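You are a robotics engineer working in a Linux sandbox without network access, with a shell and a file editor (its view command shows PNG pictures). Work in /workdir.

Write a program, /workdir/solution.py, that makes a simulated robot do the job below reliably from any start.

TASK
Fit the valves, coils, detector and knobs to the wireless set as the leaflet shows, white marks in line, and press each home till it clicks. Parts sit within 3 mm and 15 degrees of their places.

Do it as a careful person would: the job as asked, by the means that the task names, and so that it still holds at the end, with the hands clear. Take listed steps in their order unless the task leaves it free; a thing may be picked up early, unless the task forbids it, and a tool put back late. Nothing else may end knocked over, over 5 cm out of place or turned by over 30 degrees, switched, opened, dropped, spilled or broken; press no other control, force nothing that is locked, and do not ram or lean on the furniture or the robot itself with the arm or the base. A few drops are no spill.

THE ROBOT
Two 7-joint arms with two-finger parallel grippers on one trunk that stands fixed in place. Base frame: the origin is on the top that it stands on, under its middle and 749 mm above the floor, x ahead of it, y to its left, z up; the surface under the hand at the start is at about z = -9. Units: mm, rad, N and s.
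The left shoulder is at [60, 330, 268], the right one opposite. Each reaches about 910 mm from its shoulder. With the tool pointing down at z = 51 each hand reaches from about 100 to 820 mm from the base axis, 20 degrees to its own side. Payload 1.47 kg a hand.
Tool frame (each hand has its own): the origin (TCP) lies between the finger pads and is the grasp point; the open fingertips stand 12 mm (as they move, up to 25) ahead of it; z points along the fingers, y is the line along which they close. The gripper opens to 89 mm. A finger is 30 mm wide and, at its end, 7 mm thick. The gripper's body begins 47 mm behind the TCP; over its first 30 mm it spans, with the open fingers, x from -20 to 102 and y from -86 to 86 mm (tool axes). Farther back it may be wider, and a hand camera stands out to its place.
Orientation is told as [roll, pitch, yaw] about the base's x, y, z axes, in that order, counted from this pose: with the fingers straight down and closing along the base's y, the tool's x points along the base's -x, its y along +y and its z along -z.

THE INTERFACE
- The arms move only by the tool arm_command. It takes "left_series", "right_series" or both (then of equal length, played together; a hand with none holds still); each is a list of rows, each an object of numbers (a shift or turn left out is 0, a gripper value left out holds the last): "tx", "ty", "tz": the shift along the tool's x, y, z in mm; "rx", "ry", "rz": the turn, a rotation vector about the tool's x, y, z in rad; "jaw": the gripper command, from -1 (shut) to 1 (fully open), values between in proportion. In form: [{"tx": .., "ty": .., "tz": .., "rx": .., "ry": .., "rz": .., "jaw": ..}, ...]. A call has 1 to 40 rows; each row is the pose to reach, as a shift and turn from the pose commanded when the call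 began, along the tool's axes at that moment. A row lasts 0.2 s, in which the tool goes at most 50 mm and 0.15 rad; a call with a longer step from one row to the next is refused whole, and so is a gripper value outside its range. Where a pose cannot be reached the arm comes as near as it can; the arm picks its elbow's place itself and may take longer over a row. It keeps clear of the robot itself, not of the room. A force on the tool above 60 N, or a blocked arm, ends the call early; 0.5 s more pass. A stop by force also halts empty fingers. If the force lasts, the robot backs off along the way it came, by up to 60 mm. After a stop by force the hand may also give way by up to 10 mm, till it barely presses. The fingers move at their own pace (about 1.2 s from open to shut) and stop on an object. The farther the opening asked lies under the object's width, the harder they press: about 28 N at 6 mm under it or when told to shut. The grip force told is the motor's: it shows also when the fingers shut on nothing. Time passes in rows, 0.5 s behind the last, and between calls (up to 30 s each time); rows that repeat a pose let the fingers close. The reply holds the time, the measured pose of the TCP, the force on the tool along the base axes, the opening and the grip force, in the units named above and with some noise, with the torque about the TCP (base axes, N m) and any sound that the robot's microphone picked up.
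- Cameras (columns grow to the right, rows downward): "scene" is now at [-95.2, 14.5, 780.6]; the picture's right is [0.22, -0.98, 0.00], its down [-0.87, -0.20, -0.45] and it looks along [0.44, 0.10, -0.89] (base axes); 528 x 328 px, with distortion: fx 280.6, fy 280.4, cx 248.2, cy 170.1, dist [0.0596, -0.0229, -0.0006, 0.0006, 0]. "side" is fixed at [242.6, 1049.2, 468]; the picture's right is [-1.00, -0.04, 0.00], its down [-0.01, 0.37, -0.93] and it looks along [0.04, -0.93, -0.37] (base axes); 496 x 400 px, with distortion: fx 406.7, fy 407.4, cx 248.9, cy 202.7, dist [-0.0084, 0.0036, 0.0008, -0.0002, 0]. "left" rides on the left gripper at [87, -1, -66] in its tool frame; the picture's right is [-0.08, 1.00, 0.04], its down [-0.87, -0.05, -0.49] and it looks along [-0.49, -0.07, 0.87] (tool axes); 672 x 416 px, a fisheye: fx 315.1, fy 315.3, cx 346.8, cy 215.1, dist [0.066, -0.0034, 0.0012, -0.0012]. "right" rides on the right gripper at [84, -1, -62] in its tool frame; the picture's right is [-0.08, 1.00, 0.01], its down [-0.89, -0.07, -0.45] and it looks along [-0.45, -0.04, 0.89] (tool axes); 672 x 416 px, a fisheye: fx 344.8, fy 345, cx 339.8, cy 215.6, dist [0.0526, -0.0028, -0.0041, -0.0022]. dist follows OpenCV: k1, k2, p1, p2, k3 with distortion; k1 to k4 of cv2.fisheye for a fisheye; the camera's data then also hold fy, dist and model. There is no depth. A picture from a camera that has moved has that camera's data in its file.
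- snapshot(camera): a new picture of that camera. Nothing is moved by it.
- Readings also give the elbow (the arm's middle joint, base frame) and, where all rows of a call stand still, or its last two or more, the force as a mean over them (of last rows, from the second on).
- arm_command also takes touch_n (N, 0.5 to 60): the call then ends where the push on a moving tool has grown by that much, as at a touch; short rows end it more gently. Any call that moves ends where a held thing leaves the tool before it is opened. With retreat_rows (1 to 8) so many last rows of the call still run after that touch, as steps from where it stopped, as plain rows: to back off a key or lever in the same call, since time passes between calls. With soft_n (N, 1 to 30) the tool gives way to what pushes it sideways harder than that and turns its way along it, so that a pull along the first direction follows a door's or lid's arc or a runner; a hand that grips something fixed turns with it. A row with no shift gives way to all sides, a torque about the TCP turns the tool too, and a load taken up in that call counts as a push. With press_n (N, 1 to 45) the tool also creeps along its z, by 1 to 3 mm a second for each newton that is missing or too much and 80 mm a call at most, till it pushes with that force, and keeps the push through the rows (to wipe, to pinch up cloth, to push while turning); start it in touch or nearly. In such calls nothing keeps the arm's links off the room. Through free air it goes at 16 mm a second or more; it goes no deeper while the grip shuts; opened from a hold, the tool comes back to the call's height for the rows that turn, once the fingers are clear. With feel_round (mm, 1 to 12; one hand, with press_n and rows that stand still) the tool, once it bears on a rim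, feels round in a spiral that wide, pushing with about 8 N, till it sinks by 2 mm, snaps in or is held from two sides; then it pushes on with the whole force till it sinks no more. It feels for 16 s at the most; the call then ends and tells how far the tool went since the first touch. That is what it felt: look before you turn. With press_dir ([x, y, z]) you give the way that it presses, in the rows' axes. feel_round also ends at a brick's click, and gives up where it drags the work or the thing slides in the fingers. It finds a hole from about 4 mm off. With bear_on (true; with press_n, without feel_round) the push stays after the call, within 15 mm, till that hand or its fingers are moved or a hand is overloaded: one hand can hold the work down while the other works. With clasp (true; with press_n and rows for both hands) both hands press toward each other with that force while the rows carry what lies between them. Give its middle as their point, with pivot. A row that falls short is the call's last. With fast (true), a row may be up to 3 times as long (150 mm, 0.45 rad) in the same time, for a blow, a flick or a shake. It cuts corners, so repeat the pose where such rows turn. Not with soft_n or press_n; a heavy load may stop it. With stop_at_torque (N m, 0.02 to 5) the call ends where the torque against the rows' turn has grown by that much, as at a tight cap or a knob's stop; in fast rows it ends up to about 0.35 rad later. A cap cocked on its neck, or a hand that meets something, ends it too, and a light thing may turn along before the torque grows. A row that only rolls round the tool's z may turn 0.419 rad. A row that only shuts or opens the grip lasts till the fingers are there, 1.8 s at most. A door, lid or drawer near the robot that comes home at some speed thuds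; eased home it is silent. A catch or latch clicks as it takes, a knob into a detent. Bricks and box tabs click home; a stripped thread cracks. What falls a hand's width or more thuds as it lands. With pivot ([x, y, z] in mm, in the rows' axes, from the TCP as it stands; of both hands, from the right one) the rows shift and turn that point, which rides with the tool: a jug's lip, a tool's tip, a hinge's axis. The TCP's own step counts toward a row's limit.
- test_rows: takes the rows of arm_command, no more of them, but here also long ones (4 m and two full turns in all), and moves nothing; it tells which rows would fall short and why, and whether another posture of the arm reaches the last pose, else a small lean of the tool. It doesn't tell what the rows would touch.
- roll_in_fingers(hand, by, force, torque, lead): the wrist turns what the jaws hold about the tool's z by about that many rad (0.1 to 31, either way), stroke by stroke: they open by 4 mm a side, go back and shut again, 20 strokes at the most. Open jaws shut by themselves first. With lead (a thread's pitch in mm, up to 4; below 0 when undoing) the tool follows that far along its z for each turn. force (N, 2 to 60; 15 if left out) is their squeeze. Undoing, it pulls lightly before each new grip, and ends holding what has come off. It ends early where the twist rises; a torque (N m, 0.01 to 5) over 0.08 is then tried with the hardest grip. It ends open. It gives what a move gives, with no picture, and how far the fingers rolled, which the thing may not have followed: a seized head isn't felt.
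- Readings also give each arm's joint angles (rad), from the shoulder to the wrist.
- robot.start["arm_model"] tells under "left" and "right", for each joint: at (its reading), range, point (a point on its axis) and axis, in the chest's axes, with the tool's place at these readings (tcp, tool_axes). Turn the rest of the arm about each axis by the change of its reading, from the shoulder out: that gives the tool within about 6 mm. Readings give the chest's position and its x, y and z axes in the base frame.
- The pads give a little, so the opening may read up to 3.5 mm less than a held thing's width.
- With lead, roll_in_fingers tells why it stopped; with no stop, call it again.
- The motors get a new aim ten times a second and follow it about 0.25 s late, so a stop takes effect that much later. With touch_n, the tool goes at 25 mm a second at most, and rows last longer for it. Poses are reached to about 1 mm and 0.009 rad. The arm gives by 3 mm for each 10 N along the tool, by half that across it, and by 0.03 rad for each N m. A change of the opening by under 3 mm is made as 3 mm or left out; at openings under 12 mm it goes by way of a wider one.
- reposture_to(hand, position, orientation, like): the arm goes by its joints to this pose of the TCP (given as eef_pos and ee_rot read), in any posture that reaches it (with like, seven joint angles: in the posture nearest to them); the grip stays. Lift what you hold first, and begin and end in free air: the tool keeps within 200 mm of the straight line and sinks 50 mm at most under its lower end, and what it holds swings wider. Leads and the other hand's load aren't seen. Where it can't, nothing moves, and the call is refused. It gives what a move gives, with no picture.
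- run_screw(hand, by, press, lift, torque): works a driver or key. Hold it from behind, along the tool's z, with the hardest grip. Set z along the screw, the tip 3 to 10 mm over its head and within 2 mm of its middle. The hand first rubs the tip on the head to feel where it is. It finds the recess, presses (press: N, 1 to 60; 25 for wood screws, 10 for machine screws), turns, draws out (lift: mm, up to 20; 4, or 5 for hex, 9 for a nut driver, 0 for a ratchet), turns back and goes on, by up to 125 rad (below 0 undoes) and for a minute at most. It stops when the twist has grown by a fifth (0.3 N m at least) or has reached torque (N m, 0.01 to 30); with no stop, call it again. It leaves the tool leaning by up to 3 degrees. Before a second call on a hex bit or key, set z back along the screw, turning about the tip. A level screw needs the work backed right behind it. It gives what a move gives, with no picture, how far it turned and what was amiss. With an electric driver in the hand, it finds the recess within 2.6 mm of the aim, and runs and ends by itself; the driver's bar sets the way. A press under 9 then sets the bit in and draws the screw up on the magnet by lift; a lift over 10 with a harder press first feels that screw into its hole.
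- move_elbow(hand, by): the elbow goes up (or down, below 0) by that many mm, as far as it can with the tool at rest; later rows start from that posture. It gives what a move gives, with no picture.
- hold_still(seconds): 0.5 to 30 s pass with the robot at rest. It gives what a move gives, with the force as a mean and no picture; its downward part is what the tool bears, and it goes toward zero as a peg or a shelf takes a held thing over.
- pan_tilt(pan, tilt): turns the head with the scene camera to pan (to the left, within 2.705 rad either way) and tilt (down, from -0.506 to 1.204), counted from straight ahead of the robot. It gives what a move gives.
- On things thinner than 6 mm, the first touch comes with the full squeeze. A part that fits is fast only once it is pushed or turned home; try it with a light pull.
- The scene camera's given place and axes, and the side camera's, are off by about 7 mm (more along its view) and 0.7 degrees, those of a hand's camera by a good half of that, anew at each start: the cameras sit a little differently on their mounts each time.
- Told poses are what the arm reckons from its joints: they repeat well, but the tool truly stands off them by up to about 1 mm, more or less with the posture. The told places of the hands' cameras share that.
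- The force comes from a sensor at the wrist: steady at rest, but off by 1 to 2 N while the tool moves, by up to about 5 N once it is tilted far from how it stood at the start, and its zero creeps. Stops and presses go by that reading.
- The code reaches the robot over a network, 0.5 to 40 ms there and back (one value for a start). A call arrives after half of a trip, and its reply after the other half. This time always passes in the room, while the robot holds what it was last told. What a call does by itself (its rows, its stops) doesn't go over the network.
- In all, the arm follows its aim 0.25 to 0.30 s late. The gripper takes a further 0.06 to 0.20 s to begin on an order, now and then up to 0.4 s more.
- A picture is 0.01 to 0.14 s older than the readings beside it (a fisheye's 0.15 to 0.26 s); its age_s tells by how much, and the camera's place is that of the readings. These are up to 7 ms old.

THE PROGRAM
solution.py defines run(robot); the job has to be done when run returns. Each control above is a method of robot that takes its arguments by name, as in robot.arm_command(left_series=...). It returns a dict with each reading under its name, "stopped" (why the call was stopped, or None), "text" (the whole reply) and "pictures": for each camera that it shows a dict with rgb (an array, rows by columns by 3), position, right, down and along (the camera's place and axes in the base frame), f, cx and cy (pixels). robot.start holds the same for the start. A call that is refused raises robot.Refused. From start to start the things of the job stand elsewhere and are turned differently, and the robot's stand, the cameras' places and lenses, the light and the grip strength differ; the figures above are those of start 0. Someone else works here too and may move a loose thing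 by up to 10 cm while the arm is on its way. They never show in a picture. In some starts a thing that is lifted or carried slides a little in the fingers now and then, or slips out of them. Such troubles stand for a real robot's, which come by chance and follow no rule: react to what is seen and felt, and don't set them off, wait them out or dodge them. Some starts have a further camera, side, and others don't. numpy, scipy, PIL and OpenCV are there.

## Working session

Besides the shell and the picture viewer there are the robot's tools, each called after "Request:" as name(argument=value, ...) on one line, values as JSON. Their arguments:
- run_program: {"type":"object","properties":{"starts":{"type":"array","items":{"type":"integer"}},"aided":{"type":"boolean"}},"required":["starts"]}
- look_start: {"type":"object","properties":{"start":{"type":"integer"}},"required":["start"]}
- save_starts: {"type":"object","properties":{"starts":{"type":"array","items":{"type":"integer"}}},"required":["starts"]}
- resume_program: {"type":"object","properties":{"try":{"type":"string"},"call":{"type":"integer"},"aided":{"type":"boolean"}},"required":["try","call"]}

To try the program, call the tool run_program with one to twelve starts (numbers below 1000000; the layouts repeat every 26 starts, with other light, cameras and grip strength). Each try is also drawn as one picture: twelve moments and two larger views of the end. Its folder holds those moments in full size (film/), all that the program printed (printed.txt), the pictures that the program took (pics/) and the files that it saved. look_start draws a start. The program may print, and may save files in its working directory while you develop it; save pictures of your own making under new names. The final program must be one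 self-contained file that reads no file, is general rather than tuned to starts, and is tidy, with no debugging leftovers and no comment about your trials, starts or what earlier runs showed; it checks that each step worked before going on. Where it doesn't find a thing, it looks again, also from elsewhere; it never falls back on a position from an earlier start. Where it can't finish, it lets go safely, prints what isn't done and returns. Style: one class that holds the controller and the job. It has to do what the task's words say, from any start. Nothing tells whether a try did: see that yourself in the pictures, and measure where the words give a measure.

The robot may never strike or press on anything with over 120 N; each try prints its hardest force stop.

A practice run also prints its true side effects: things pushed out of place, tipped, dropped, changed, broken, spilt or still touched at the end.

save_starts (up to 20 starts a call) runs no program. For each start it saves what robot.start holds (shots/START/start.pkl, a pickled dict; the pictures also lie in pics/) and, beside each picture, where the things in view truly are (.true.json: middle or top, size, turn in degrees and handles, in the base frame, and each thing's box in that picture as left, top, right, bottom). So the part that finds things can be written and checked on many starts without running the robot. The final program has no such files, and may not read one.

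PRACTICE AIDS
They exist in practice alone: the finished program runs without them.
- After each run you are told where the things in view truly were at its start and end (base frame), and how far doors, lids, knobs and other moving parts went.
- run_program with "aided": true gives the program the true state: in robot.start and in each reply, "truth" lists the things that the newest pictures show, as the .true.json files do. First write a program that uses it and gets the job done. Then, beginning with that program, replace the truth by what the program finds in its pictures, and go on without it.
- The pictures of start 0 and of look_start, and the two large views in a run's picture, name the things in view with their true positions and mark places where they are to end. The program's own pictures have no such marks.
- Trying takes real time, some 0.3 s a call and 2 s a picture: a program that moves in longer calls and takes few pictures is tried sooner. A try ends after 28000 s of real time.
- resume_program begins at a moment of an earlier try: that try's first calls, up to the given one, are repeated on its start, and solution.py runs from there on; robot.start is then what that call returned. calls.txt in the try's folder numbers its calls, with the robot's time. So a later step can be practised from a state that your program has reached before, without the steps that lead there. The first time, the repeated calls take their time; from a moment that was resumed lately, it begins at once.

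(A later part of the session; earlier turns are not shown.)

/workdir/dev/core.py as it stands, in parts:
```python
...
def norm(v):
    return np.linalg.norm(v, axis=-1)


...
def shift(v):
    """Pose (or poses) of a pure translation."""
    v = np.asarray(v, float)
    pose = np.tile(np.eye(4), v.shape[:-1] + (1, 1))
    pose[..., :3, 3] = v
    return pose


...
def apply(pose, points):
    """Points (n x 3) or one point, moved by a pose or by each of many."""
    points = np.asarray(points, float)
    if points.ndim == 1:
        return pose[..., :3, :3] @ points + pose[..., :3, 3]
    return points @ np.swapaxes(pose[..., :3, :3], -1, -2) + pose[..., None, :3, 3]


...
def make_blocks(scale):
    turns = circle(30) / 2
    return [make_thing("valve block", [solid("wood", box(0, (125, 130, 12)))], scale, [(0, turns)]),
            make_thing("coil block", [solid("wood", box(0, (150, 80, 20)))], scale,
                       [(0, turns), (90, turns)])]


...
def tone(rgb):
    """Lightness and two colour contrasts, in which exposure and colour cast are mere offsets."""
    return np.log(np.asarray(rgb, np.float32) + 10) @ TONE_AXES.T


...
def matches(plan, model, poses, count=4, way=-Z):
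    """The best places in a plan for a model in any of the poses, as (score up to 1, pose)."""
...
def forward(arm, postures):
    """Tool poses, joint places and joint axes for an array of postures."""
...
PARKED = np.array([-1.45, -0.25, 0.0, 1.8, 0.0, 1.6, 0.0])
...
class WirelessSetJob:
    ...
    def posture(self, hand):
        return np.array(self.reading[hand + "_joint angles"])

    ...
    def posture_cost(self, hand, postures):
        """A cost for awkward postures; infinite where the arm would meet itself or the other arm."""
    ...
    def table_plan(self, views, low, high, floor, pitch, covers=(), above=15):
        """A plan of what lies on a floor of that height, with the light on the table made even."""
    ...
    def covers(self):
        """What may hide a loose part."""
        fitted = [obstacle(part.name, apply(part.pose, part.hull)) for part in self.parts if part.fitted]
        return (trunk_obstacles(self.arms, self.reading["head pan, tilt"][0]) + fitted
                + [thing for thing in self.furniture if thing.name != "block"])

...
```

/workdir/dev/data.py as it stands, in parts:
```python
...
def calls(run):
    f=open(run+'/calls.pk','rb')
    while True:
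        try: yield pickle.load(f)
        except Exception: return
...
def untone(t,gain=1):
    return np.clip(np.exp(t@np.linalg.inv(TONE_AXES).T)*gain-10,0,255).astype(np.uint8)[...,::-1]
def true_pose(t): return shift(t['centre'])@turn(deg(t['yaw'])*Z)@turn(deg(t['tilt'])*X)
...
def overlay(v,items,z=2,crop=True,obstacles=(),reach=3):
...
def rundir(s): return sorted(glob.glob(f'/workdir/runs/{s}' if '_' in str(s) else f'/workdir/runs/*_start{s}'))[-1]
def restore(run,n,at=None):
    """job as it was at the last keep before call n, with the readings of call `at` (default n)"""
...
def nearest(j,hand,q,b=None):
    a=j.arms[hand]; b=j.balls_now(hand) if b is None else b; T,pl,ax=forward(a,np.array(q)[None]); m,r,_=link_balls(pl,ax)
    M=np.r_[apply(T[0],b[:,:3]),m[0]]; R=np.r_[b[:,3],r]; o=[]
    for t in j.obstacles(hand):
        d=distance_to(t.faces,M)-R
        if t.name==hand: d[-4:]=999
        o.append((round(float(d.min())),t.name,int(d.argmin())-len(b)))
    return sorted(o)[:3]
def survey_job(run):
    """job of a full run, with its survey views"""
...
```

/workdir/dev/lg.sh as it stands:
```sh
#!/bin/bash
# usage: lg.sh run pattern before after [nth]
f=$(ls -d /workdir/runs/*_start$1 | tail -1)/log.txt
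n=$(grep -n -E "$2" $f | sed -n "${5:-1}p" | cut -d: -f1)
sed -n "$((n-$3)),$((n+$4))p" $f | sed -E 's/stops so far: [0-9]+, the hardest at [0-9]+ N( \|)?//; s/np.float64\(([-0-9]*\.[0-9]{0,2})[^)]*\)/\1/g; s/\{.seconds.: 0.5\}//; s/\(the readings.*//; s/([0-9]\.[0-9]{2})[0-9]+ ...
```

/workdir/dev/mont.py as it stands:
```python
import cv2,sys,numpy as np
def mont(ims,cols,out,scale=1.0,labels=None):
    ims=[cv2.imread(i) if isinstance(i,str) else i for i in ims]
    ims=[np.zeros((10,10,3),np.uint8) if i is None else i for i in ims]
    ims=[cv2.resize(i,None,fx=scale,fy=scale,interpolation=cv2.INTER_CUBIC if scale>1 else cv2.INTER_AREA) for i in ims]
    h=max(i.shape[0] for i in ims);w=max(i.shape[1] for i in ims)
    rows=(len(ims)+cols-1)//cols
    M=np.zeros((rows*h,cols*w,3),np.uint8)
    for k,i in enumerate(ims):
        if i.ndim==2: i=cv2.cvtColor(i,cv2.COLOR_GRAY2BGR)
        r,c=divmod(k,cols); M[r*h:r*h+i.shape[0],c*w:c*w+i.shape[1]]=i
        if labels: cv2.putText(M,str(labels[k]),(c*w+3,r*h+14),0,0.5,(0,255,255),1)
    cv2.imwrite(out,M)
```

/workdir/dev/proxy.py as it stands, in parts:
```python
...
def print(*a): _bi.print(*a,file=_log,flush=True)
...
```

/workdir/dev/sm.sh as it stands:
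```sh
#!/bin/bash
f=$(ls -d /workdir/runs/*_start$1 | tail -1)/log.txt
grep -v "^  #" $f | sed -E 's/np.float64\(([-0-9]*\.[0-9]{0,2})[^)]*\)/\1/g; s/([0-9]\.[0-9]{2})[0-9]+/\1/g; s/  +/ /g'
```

```bash
cd /workdir/dev; cat > tmp.py <<'E'
from data import *
j=survey_job(153); covers=j.covers()
plans = [j.table_plan(j.views, (-60, -820), (1020, 820), j.table, pitch, covers, above) for pitch, above in ((3, 15), (4, 75))]
B=make_blocks(j.scale)[1]
for pl in plans:
  for s,p in matches(pl,B.model,shift(j.table*Z)@B.rests[1],8): print(round(s,2),apply(p,B.middle))
  print()
T={}
for i,(n,kw,r) in enumerate(calls(rundir(153))):
    if i>110: break
    if isinstance(r,dict):
        for t in r.get('truth') or []: T.setdefault(t['name'],t)
t=T['coil block']; print(t)
pl=plans[1]; k=np.unravel_index(norm(pl.points[...,:2]-t['centre'][:2]).argmin(),pl.seen.shape); print(pl.tones[k[0],k[1]-6:k[1]+7])
ims=[cv2.resize(untone(pl.tones+tone([150,150,150]))[k[0]-40:k[0]+40,k[1]-40:k[1]+40],None,fx=4,fy=4)]
P=true_pose(t)
for i in np.argsort(-pl.worth[:,k[0],k[1]])[:5]: ims.append(overlay(j.views[i],[(B.model,P)]))
H=max(i.shape[0] for i in ims)
cv2.imwrite('../v/a.png',np.hstack([np.pad(i,((0,H-i.shape[0]),(0,4),(0,0))) for i in ims]))
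E
OMP_NUM_THREADS=1 python3 tmp.py
```

```text
0.76 [ 303.   -328.     33.65]
0.74 [ 330.   -310.     33.65]
0.72 [ 306.   -361.     33.65]
0.71 [ 333.   -343.     33.65]
0.7 [ 264.   -331.     33.65]
0.69 [ 282.   -304.     33.65]
0.69 [ 309.   -286.     33.65]
0.68 [ 360.   -325.     33.65]

0.81 [ 324.   -340.     33.65]
0.8 [ 320.   -296.     33.65]
0.77 [ 316.   -260.     33.65]
0.75 [ 352.   -304.     33.65]
0.75 [ 292.   -332.     33.65]
0.74 [ 280.   -276.     33.65]
0.74 [ 272.   -308.     33.65]
0.73 [ 348.   -264.     33.65]

{'name': 'coil block', 'centre': [378.0, 207.0, 33.0], 'size': [78.0, 145.0, 19.0], 'yaw': 79.0, 'tilt': 90, 'foot_top_z': [-5.0, 72.0]}
[[-0.19  0.01  0.01]
 [-0.24  0.01  0.01]
 [-0.3   0.02  0.02]
 [-0.2   0.12  0.23]
 [ 0.13 -0.01  0.18]
 [ 0.14 -0.03  0.19]
 [ 0.14 -0.04  0.18]
 [ 0.14 -0.04  0.17]
 [ 0.13 -0.03  0.15]
 [-0.21  0.04  0.09]
 [-0.22  0.01  0.02]
 [-0.19  0.01  0.01]
 [-0.14  0.01  0.02]]
```

View /workdir/v/a.png

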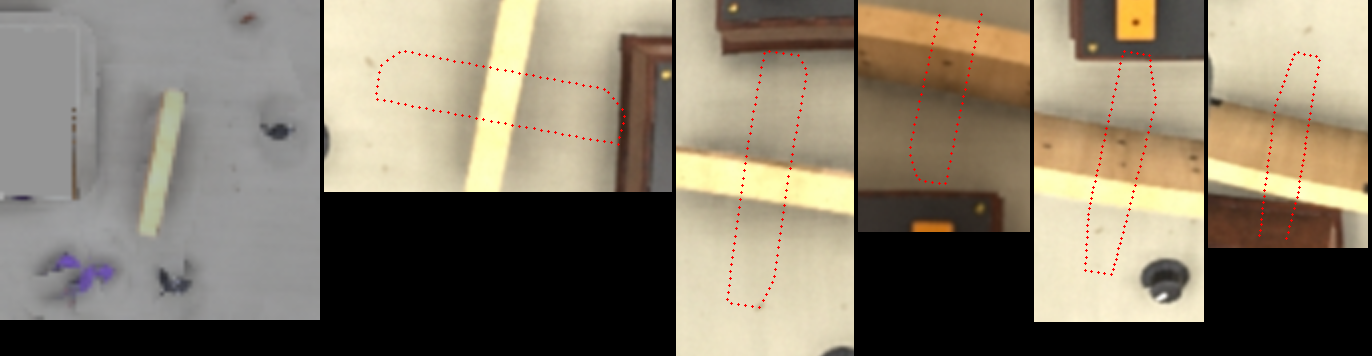

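```bash
cd /workdir/dev; cat pv.py; grep -n "snap" ../runs/015_start152/log.txt | tail -12 | cut -c1-80; grep -n "snap " ../runs/015_start146/log.txt | tail -4 | cut -c1-80; W=200 ./lg.sh 146 TROUBLE 8 14 2
```

```text
from data import *
# pv.py RUN n n n : pictures of these calls with obstacles drawn
run=sys.argv[1]; ims=[]
for n in map(int,sys.argv[2:]):
    j,p=restore(run,n); v=view_at(run,n,j); im=np.ascontiguousarray(np.clip(v.rgb,0,255).astype(np.uint8)[...,::-1])
    for o in j.obstacles(v.hand):
        if o.name in HANDS+('post',): continue
        e=edges(v,[solid('black',o.points)],np.eye(4),2)
        for u in project(v,e.points): cv2.circle(im,tuple(u.round().astype(int)),1,(0,255,0),-1)
    cv2.putText(im,str(n),(5,20),0,.7,(0,0,255),2); ims.append(im)
while len(ims)%2 and len(ims)>1: ims.append(0*im)
cv2.imwrite('../v/a.png',np.vstack([np.hstack(ims[i:i+2]) for i in range(0,len(ims),2)]))
924:  #725 read_mark/look_at/look snap left
938:  #735 fit_part/take/look snap right
946:  #741 fit_part/take/look snap right
953:  #745 fit_part/deliver/look snap right
959:  #748 deliver/insert/look snap right
975:  #760 press/move/follow r t1042.0 p[319.1, -171.9, 143.1] F[-0.1, -0.7, 7.0
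983:  #767 locate/look_at/look snap right
997:  #779 locate/look_at/look snap right
1008:  #788 locate/look_at/look snap right
1034:  #817 locate/look_at/look snap right
1057:  #841 locate/look_at/look snap right
1083:  #871 locate/look_at/look snap right
337:  #270 locate/look_at/look snap left
345:  #275 locate/look_at/look snap left
359:  #289 fit_part/take/look snap left
367:  #295 fit_part/take/look snap left
  #290 take/move/follow l t417.1 p[149.1, 474.0, 58.0] F[-0.1, -0.2, 0.0] w54.8 g0.1  
  #291 take/move/follow l t419.3 p[149.0, 473.9, 17.9] F[0.0, -0.1, -0.4] w54.8 g0.1 {'touch_n': 7} 
  #292 fit_part/take/set_jaw l t421.4 p[149.0, 474.0, 17.8] F[-0.1, -0.3, -0.2] w45.5 g27.0  
  #293 rise/move/follow l t422.9 p[148.5, 474.1, 72.7] F[-0.1, -0.1, -1.0] w45.5 g27.1  
  #294 fit_part/take/look l t423.9 p[148.5, 474.3, 72.5] F[-0.2, -0.2, -0.8] w45.5 g27.3  
  #295 fit_part/take/look snap left
grip 0.92 0.92 [ 0.26 -0.03  0.27] [ 0. -0. -0.] OFF [-0.88  0.81  0.06] yaw 0.4 tilt 91
GOAL purple coil True 1.2 [292.15 224.87  71.66]
TROUBLE purple coil the left arm finds no way to its goal
  #296 rise/move/follow l t427.5 p[147.9, 474.5, 112.7] F[0.0, -0.1, -0.7] w45.5 g27.5   cpu 2.2
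GOAL purple coil True 4.2 [292.15 224.87  71.66]
TROUBLE purple coil the left arm finds no way to its goal
  #297 rise/move/follow l t431.3 p[148.7, 474.4, 152.4] F[0.2, 0.1, -1.2] w45.5 g27.1   cpu 2.4
GOAL purple coil True 5.5 [292.15 224.87  71.66]
TROUBLE purple coil the left arm finds no way to its goal
  #298 rise/move/follow l t434.4 p[148.6, 474.3, 193.0] F[0.2, 0.2, -0.5] w45.5 g27.7   cpu 1.8
GOAL purple coil True 6.2 [292.15 224.87  71.66]
TROUBLE purple coil the left arm finds no way to its goal
GOAL purple coil True 6.3 [292.15 224.87  71.66]
TROUBLE purple coil the left arm finds no way to its goal
GOAL purple coil True 7.2 [292.15 224.87  71.66]
TROUBLE purple coil the left arm finds no way to its goal
Traceback (most recent call last):
```

```bash
cd /workdir/dev; sed -i "s/if o.name in HANDS+('post',): continue/if o.high[2]>320 and o.name in HANDS: continue/" pv.py; OMP_NUM_THREADS=1 python3 pv.py 152 767 779 788 817; cat > tmp.py <<'E'
from data import *
j,p=restore(146,298); q=j.posture('left'); print(q,j.posture_cost('left',q[None]),nearest(j,'left',q)); T,pl,ax=forward(j.arms['left'],q[None]); print(T,pl)
for t in np.linspace(0,1,11):
    r=q+t*(np.r_[q[0],PARKED[1:6],q[6]]-q); print(r,j.posture_cost('left',r[None]),nearest(j,'left',r)[0],forward(j.arms['left'],r[None])[0][0,:3,3])
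E
OMP_NUM_THREADS=1 python3 tmp.py;  W=120 ./lg.sh 146 "#277" 0 12
```

```text
[ 2.46  1.33  1.72  2.8  -0.18  1.49 -1.73] [1.38] [(44, 'left', -14), (58, 'left', -14), (125, 'post', 6)]
[[[  0.35  -0.51   0.79 148.69]
  [ -0.2   -0.86  -0.47 474.32]
  [  0.92   0.    -0.4  193.1 ]
  [  0.     0.     0.     1.  ]]] [[[  60.    330.1   268.  ]
  [  60.    330.1   268.  ]
  [-161.43  151.58  338.44]
  [-192.46  193.16  346.2 ]
  [ -80.    523.04  302.85]
  [ -80.    523.04  302.85]
  [  30.67  544.5   252.98]]]
[ 2.46  1.33  1.72  2.8  -0.18  1.49 -1.73] [1.38] (44, 'left', -14) [148.69 474.32 193.1 ]
[ 2.46  1.17  1.55  2.7  -0.16  1.5  -1.73] [1.46] (63, 'left', -17) [110.19 490.91 164.91]
[ 2.46  1.01  1.38  2.6  -0.14  1.51 -1.73] [1.23] (74, 'left', -17) [ 61.1  495.98 131.71]
[ 2.46  0.85  1.21  2.5  -0.12  1.52 -1.73] [0.79] (74, 'left', -40) [  2.01 485.02 100.43]
[ 2.46  0.7   1.03  2.4  -0.11  1.53 -1.73] [0.43] (58, 'left', -76) [-64.26 455.86  79.07]
[ 2.46  0.54  0.86  2.3  -0.09  1.55 -1.73] [0.24] (88, 'left', -23) [-132.62  409.03   75.27]
[ 2.46  0.38  0.69  2.2  -0.07  1.56 -1.73] [0.15] (147, 'left', -22) [-196.08  347.79   94.84]
[ 2.46  0.22  0.52  2.1  -0.05  1.57 -1.73] [0.08] (174, 'post', 6) [-246.53  277.6   140.47]
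[ 2.46  0.07  0.34  2.   -0.04  1.58 -1.73] [0.04] (179, 'post', 5) [-275.85  205.36  211.  ]
[ 2.46 -0.09  0.17  1.9  -0.02  1.59 -1.73] [0.01] (131, 'post', 0) [-277.18  138.38  301.16]
[ 2.46 -0.25  0.    1.8   0.    1.6  -1.73] [0.] (68, 'post', 0) [-246.1    83.26  402.09]
  #277 rise/move/follow l t390.5 p[247.1, 461.7, 312.7] F[-0.7, -0.2, 0.0] w54.8 g0.0   cpu 1.1
  #278 <genexpr>/swing/swing l t393.0 p[227.5, 208.6, 415.4] F[0.0, 0.0, -0.3] w54.8 g0.1  
  #279 travel/<genexpr>/swing l t395.5 p[43.0, 159.1, 492.6] F[-0.1, -0.1, -0.1] w54.8 g0.1  
  #280 <genexpr>/swing/swing l t397.1 p[-250.8, 292.1, 385.7] F[0.1, -0.2, -0.3] w54.8 g0.1  
  #281 travel/<genexpr>/swing REFUSED it found no way there; nothing moved
  #283 swing/glide/follow l t403.7 p[-315.7, 424.0, 342.0] F[0.0, -0.1, -0.2] w54.8 g0.1  
  #285 swing/glide/follow l t410.1 p[-340.8, 546.7, 308.8] F[0.2, -0.4, -0.3] w54.8 g0.1  
  #286 travel/<genexpr>/swing l t412.6 p[150.5, 472.5, 312.5] F[-0.2, -0.2, -0.5] w54.8 g0.1  
  #287 travel/move/follow l t415.2 p[150.1, 474.6, 72.1] F[0.0, -0.1, -0.2] w54.8 g0.1  
  #288 fit_part/take/look l t416.2 p[150.2, 474.5, 72.6] F[-0.1, -0.2, -0.4] w54.8 g0.1  
  #289 fit_part/take/look snap left
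confirm 0.93 (1.87, 0.00)
  both 0.68 (0.22, 0.00) low 0.00 [ 0.    1.   -0.02] OFF [-1.3   0.55 -0.24] yaw 0.3 tilt 91
```

View /workdir/v/a.png

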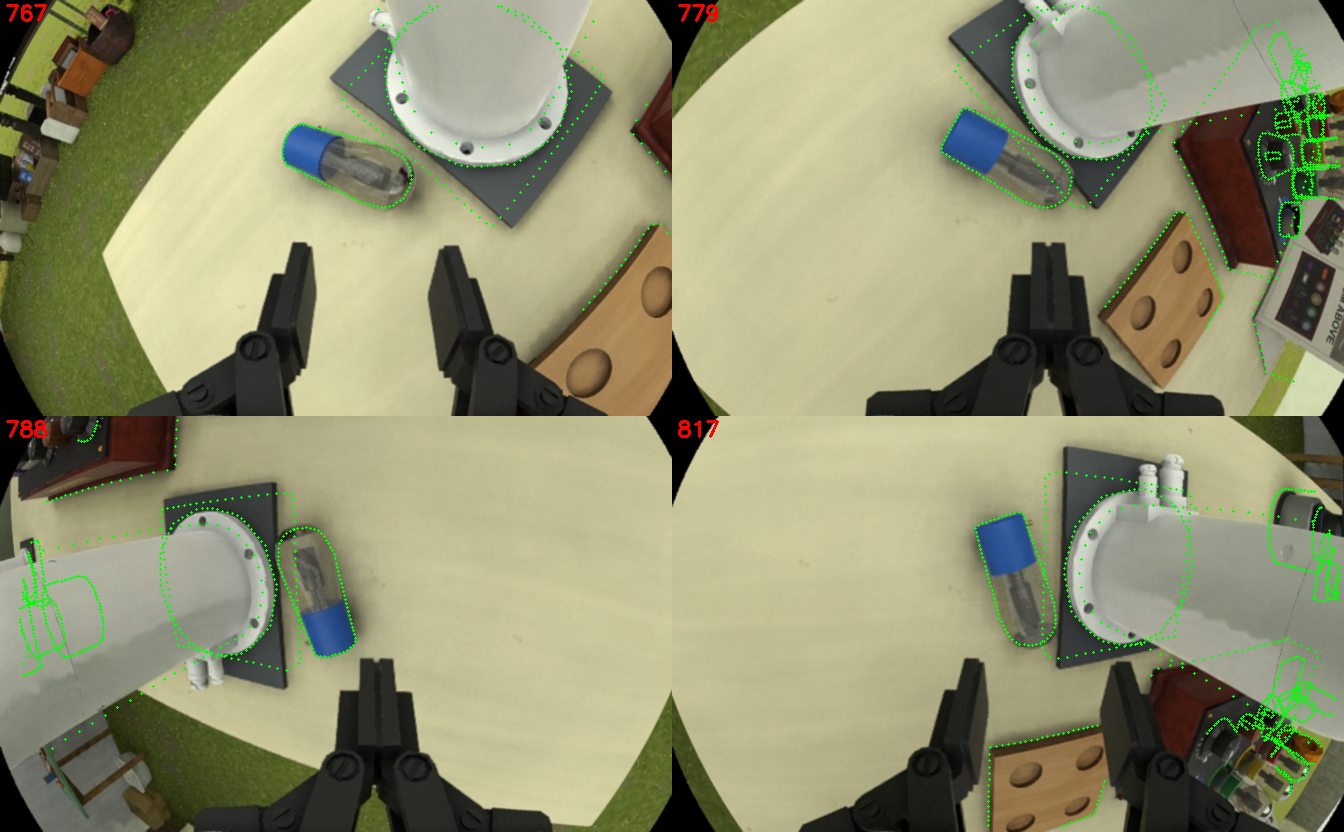

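```bash
cd /workdir/dev; W=170 ./lg.sh 144 "slipped" 32 8 1; echo; ./sm.sh 144 | grep -A22 "slipped" | cut -c1-170
```

```text
  #208 drag/move/follow l t307.2 p[256.7, 500.5, 42.7] F[0.2, -1.3, 5.6] w0.0 g19.6 {'press_n': 5} 
  #209 rise/move/follow l t308.1 p[255.8, 500.3, 95.5] F[0.4, 0.5, -0.6] w0.0 g20.1  
  #210 travel/<genexpr>/swing l t309.8 p[249.5, 510.7, 138.7] F[0.4, 0.1, -0.8] w0.0 g19.3  
  #211 locate/look_at/look l t310.8 p[249.7, 510.6, 138.7] F[0.6, 0.2, -0.8] w0.0 g19.6  
  #212 locate/look_at/look snap left
spot crystal detector [0.67, 0.44, 0.09, -0.01, -0.03, -0.08, -0.08, -0.08, -0.12] [ 0.51 -0.3  -0.  ]
PLAN crystal detector left True 1.9 (25, 0.7) [250.22 511.02   5.86] [332.11  13.    77.4 ]
  #213 fit_part/take/set_jaw l t313.1 p[249.6, 510.6, 138.6] F[0.6, 0.0, -0.8] w49.1 g0.0   cpu 0.5
  #214 travel/<genexpr>/swing l t317.1 p[279.8, 487.5, 117.0] F[-0.3, 1.5, -0.1] w49.1 g0.0  
  #215 travel/move/follow l t318.0 p[279.0, 487.2, 77.4] F[-0.1, 1.5, -0.1] w49.1 g0.0  
  #216 fit_part/take/look l t319.0 p[279.2, 487.1, 77.4] F[-0.2, 1.4, -0.3] w49.1 g0.2  
  #217 fit_part/take/look snap left
confirm 0.66 (0.45, 0.00)
  both 0.74 (0.13, 0.00) low 0.00 [-0.  1.  0.] OFF [-0.12  0.54 -0.14] yaw -0.5 tilt 90
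  #218 take/move/follow l t320.2 p[280.1, 487.8, 61.3] F[-0.1, 1.4, -0.1] w49.1 g0.0  
  #219 take/move/follow l t322.4 p[280.3, 487.9, 21.4] F[0.1, 1.5, 0.0] w49.1 g0.1 {'touch_n': 7} 
  #220 fit_part/take/set_jaw l t323.7 p[280.3, 488.0, 21.4] F[0.0, 1.3, 0.3] w40.9 g19.9  
  #221 rise/move/follow l t325.3 p[279.3, 487.9, 75.9] F[-0.2, 1.4, -0.4] w40.9 g19.4  
  #222 fit_part/take/look l t326.3 p[279.8, 487.8, 75.9] F[0.1, 1.5, -0.4] w40.9 g19.5  
  #223 fit_part/take/look snap left
grip 0.89 0.89 [-0.27  0.01 -0.26] [-0.  0.  0.] OFF [-0.03 -0.06  0.4 ] yaw -0.5 tilt 90
GOAL crystal detector True 1.2 [332.11  13.    77.4 ]
  #224 travel/<genexpr>/swing l t330.2 p[347.4, 9.7, 342.4] F[0.3, 0.6, -0.9] w40.3 g19.3  
  #225 travel/move/follow l t332.2 p[347.1, 11.2, 181.0] F[0.2, 0.7, -0.7] w40.3 g19.8  
  #226 fit_part/deliver/look l t333.2 p[347.2, 11.3, 181.6] F[0.3, 0.8, -0.5] w40.3 g20.4  
  #227 fit_part/deliver/look snap left
slid crystal detector 0.33 0.88 [-2.61  0.11  5.93]
grip 0.33 0.88 [-2.61  0.11  5.93] [-0.   -0.43  0.  ] OFF [-2.86  0.13 -0.54] yaw 0.4 tilt 4
deck 0.81 [-0.54 -0.35  0.02]
  #228 insert/move/follow l t335.5 p[351.1, 8.9, 144.4] F[0.3, 0.8, -0.6] w31.1 g0.0 {'touch_n': 7} stopped in row 4 (left hand): the held thing left the tool; the comman
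  #229 deliver/insert/look l t336.6 p[351.2, 9.0, 144.3] F[0.2, 0.8, -0.4] w31.1 g0.0  
  #230 deliver/insert/look snap left
TROUBLE crystal detector it slipped out of the fingers
  #231 back_off/let_go/set_jaw l t338.2 p[351.2, 8.9, 144.2] F[0.2, 0.8, -0.2] w49.1 g0.0  
  #232 rise/move/follow l t339.8 p[350.8, 9.1, 199.4] F[0.2, 0.8, -0.8] w49.1 g0.0  
  #233 travel/<genexpr>/swing l t341.3 p[352.2, 3.4, 139.4] F[0.2, 0.3, -0.4] w49.1 g0.0  
  #234 locate/look_at/look l t342.3 p[352.5, 3.4, 139.6] F[0.4, 0.1, -0.5] w49.1 g0.1  
  #235 locate/look_at/look snap left
spot crystal detector [0.01, 0.01, -0.02, -0.04, -0.05, -0.07, -0.14] [ 29.31 -47.9   21.82]
  #236 travel/<genexpr>/swing l t344.0 p[401.6, 3.8, 248.7] F[0.3, 0.4, -0.7] w49.1 g0.0   cpu 0.5
  #237 locate/look_at/look l t345.0 p[401.9, 3.4, 248.8] F[0.2, 0.4, -0.8] w49.1 g0.0  

TROUBLE crystal detector it slipped out of the fingers
spot crystal detector [0.01, 0.01, -0.02, -0.04, -0.05, -0.07, -0.14] [ 29.31 -47.9 21.82]
spot red valve [0.63, 0.39, 0.38, 0.31, 0.27, 0.24] [-0.54 -0.37 -0. ]
spot green valve [0.72, 0.44, 0.43, 0.39, 0.35, 0.33] [-0.68 -1.14 -0. ]
spot crystal detector [-0.03, -0.08, -0.08, -0.13, -0.14, -0.21, -0.21, -0.24] [ -97.62 -148.86 -0. ]
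spot crystal detector [0.17, 0.12, 0.1, 0.0, -0.01] [-14.38 -3.65 21.82]
spot crystal detector [0.09, 0.08, 0.05, 0.03, -0.01] [-4.47 7.22 -0. ]
TROUBLE crystal detector it is nowhere to be seen
spot crystal detector [0.15, 0.11, 0.09, -0.0, -0.01] [-14.74 -3.67 21.82]
spot crystal detector [0.15, 0.14, 0.06, -0.11, -0.14, -0.15, -0.16, -0.16, -0.19] [-15.64 -0.71 21.82]
TROUBLE crystal detector it is nowhere to be seen
TROUBLE crystal detector it is nowhere to be seen
spot crystal detector [0.02, 0.02, 0.0, -0.02, -0.03, -0.05, -0.09, -0.17] [-1.47 88.92 0.47]
spot purple coil [0.84, 0.49] [0.21 0.24 0. ]
PLAN purple coil left False 8.0 (90, 1.2) [471.69 216.96 5.88] [564. 308.61 5.87]
confirm 0.86 (1.26, 0.01)
 both 0.85 (0.29, 0.00) low 0.81 [-0.03 1. -0.01] OFF [ 0.69 -0.16 1.94] yaw -0.1 tilt 91
grip 0.54 0.54 [-0.08 0.14 -0.1 ] [ 0. 0. -0.] OFF [ 1. -0.14 0.62] yaw -0.1 tilt 91
GOAL purple coil False 6.8 [564. 308.61 5.87]
slid purple coil 0.60 0.84 [-0.12 -0. 3.02]
grip 0.60 0.84 [-0.12 -0. 3.02] [0. 3.93 0. ] OFF [-0.23 0.51 1.22] yaw -0.0 tilt 88
spot crystal detector [0.03, 0.03, 0.02, 0.01, 0.01, -0.03, -0.03, -0.04] [ 5.03 -16.89 22.29]
spot purple coil [0.73, 0.47, 0.16] [ 0.41 -0.48 0. ]
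```

```bash
cd /workdir/dev; for k in 1 2 3; do W=150 ./lg.sh 147 "slipped" 7 9 $k; echo; done
```

```text
  #325 travel/<genexpr>/swing REFUSED it found no way there; nothing moved
  #327 swing/glide/follow r t524.5 p[272.2, 204.6, 279.3] F[-0.1, -0.2, -0.3] w48.9 g22.8  
  #329 swing/glide/follow r t532.3 p[325.2, 238.0, 256.5] F[-0.4, -0.2, -0.6] w48.9 g23.1  
  #331 swing/glide/follow r t539.9 p[356.6, 268.5, 240.2] F[-0.4, -0.4, -0.5] w48.9 g22.8  
  #332 travel/move/follow r t542.1 p[358.0, 268.7, 80.1] F[-0.4, -0.4, 0.0] w39.6 g0.1  stopped in row 7 (right hand): the held thing left the tool; t
  #333 fit_part/deliver/look r t543.1 p[358.0, 268.7, 80.1] F[-0.1, -0.6, 0.0] w39.6 g0.0  
  #334 fit_part/deliver/look snap right
TROUBLE purple coil it slipped out of the fingers
  #335 back_off/let_go/set_jaw r t544.5 p[358.0, 268.7, 80.1] F[-0.6, -0.3, 0.0] w57.5 g0.1  
  #336 rise/move/follow r t546.1 p[357.4, 269.0, 135.3] F[-0.2, -0.5, -0.3] w57.5 g0.0  
  #337 rise/move/follow r t547.4 p[357.9, 268.5, 175.4] F[-0.4, -0.3, -0.1] w57.5 g0.1  
  #338 rise/move/follow r t549.9 p[357.6, 268.4, 455.7] F[-0.6, -0.5, 0.2] w57.5 g0.0  
  #339 travel/<genexpr>/swing r t551.3 p[364.9, 265.0, 177.8] F[-0.1, -0.1, 0.0] w57.5 g0.1  
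  #340 travel/move/follow r t552.2 p[364.6, 264.5, 136.4] F[-0.2, 0.0, 0.2] w57.5 g0.1  
  #341 locate/look_at/look r t553.2 p[364.7, 264.7, 136.9] F[-0.4, -0.2, 0.2] w57.5 g0.1  
  #342 locate/look_at/look snap right
spot purple coil [0.64, 0.14, 0.11] [ -6.42 -14.31   0.  ]

grip 0.87 0.87 [0.03 0.69 0.16] [-0.02 -0.01  0.03] OFF [-0.98 -0.42  1.04] yaw 0.5 tilt 91
GOAL orange coil False 8.1 [348.   229.24   6.55]
  #418 travel/<genexpr>/swing l t683.2 p[194.5, -25.7, 412.4] F[-0.1, 0.2, -0.8] w57.5 g16.3   cpu 2.0
  #419 travel/<genexpr>/swing l t685.4 p[348.5, 272.2, 239.7] F[-0.3, 0.1, -1.1] w56.8 g14.8  
  #420 travel/move/follow l t687.3 p[349.0, 272.0, 79.8] F[-0.2, 0.5, -1.1] w56.8 g14.4  
  #421 fit_part/deliver/look l t688.4 p[349.0, 271.7, 79.8] F[-0.1, 0.4, -1.2] w56.8 g14.8  
  #422 fit_part/deliver/look snap left
TROUBLE orange coil it slipped out of the fingers
  #423 back_off/let_go/set_jaw l t689.8 p[349.1, 271.7, 79.8] F[-0.1, 0.3, -0.3] w70.4 g0.1  
  #424 rise/move/follow l t691.3 p[348.6, 272.2, 134.8] F[-0.1, 0.2, -0.2] w70.4 g0.1  
  #425 rise/move/follow l t692.6 p[349.0, 272.1, 175.1] F[0.0, 0.2, -0.3] w70.4 g0.1  
  #426 travel/<genexpr>/swing l t694.6 p[362.2, 326.2, 199.6] F[0.0, 0.2, -0.1] w70.4 g0.1  
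  #427 travel/move/follow l t696.0 p[362.0, 326.0, 119.2] F[-0.1, 0.0, -0.2] w70.4 g0.1  
  #428 locate/look_at/look l t697.0 p[362.4, 326.0, 119.2] F[-0.1, 0.1, -0.2] w70.4 g0.0  
  #429 locate/look_at/look snap left
spot orange coil [0.78, 0.07] [ -5.4  -17.26  -0.  ]
PLAN orange coil left True 2.8 (25, 1.6) [338.35 224.25   6.55] [285.86 -47.67  80.84]

  both 0.87 (0.38, 0.00) low -0.00 [0.   1.   0.05] OFF [-0.02 -0.42  0.62] yaw -9.3 tilt 87
  #470 take/move/follow r t754.7 p[417.3, -593.6, 66.7] F[-0.6, -0.7, 0.3] w47.2 g0.1  
  #471 take/move/follow r t756.9 p[417.6, -593.7, 26.2] F[-0.7, -0.3, 0.3] w47.2 g0.1 {'touch_n': 7} 
  #472 fit_part/take/set_jaw r t758.4 p[417.6, -593.7, 26.3] F[-0.4, -0.5, 0.4] w36.8 g21.6  
  #473 rise/move/follow r t759.9 p[417.4, -593.7, 81.2] F[-0.3, -0.9, 0.4] w29.5 g0.0  stopped in row 5 (right hand): the held thing left the tool; th
  #474 fit_part/take/look r t760.9 p[417.3, -593.6, 80.9] F[-0.5, -0.8, 0.2] w29.5 g0.0  
  #475 fit_part/take/look snap right
TROUBLE red valve it slipped out of the fingers
  #476 back_off/let_go/set_jaw r t762.3 p[417.3, -593.6, 80.8] F[-0.8, -0.7, 0.3] w47.6 g0.1  
  #477 rise/move/follow r t763.8 p[417.3, -593.4, 136.5] F[-1.0, -0.4, -0.1] w47.6 g0.0  
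  #478 rise/move/follow r t765.2 p[417.0, -593.9, 176.3] F[-0.8, -0.8, 0.2] w47.6 g0.1  
  #479 travel/<genexpr>/swing r t766.4 p[432.4, -692.5, 100.8] F[-0.1, -0.3, -0.2] w47.6 g0.1  
  #480 locate/look_at/look r t767.4 p[432.5, -691.9, 101.9] F[-0.1, -0.4, 0.0] w47.6 g0.0  
  #481 locate/look_at/look snap right
spot red valve [0.67, 0.36, 0.22, 0.14, 0.11, -0.11] [-3.79 30.52  0.  ]
PLAN red valve right False 4.7 (25, 0.1) [ 405.7  -520.27   12.32] [ 396.   -460.     -3.38]
  #482 fit_part/take/set_jaw r t770.9 p[432.5, -691.8, 101.9] F[-0.4, -0.4, 0.1] w47.6 g0.0   cpu 2.5
```

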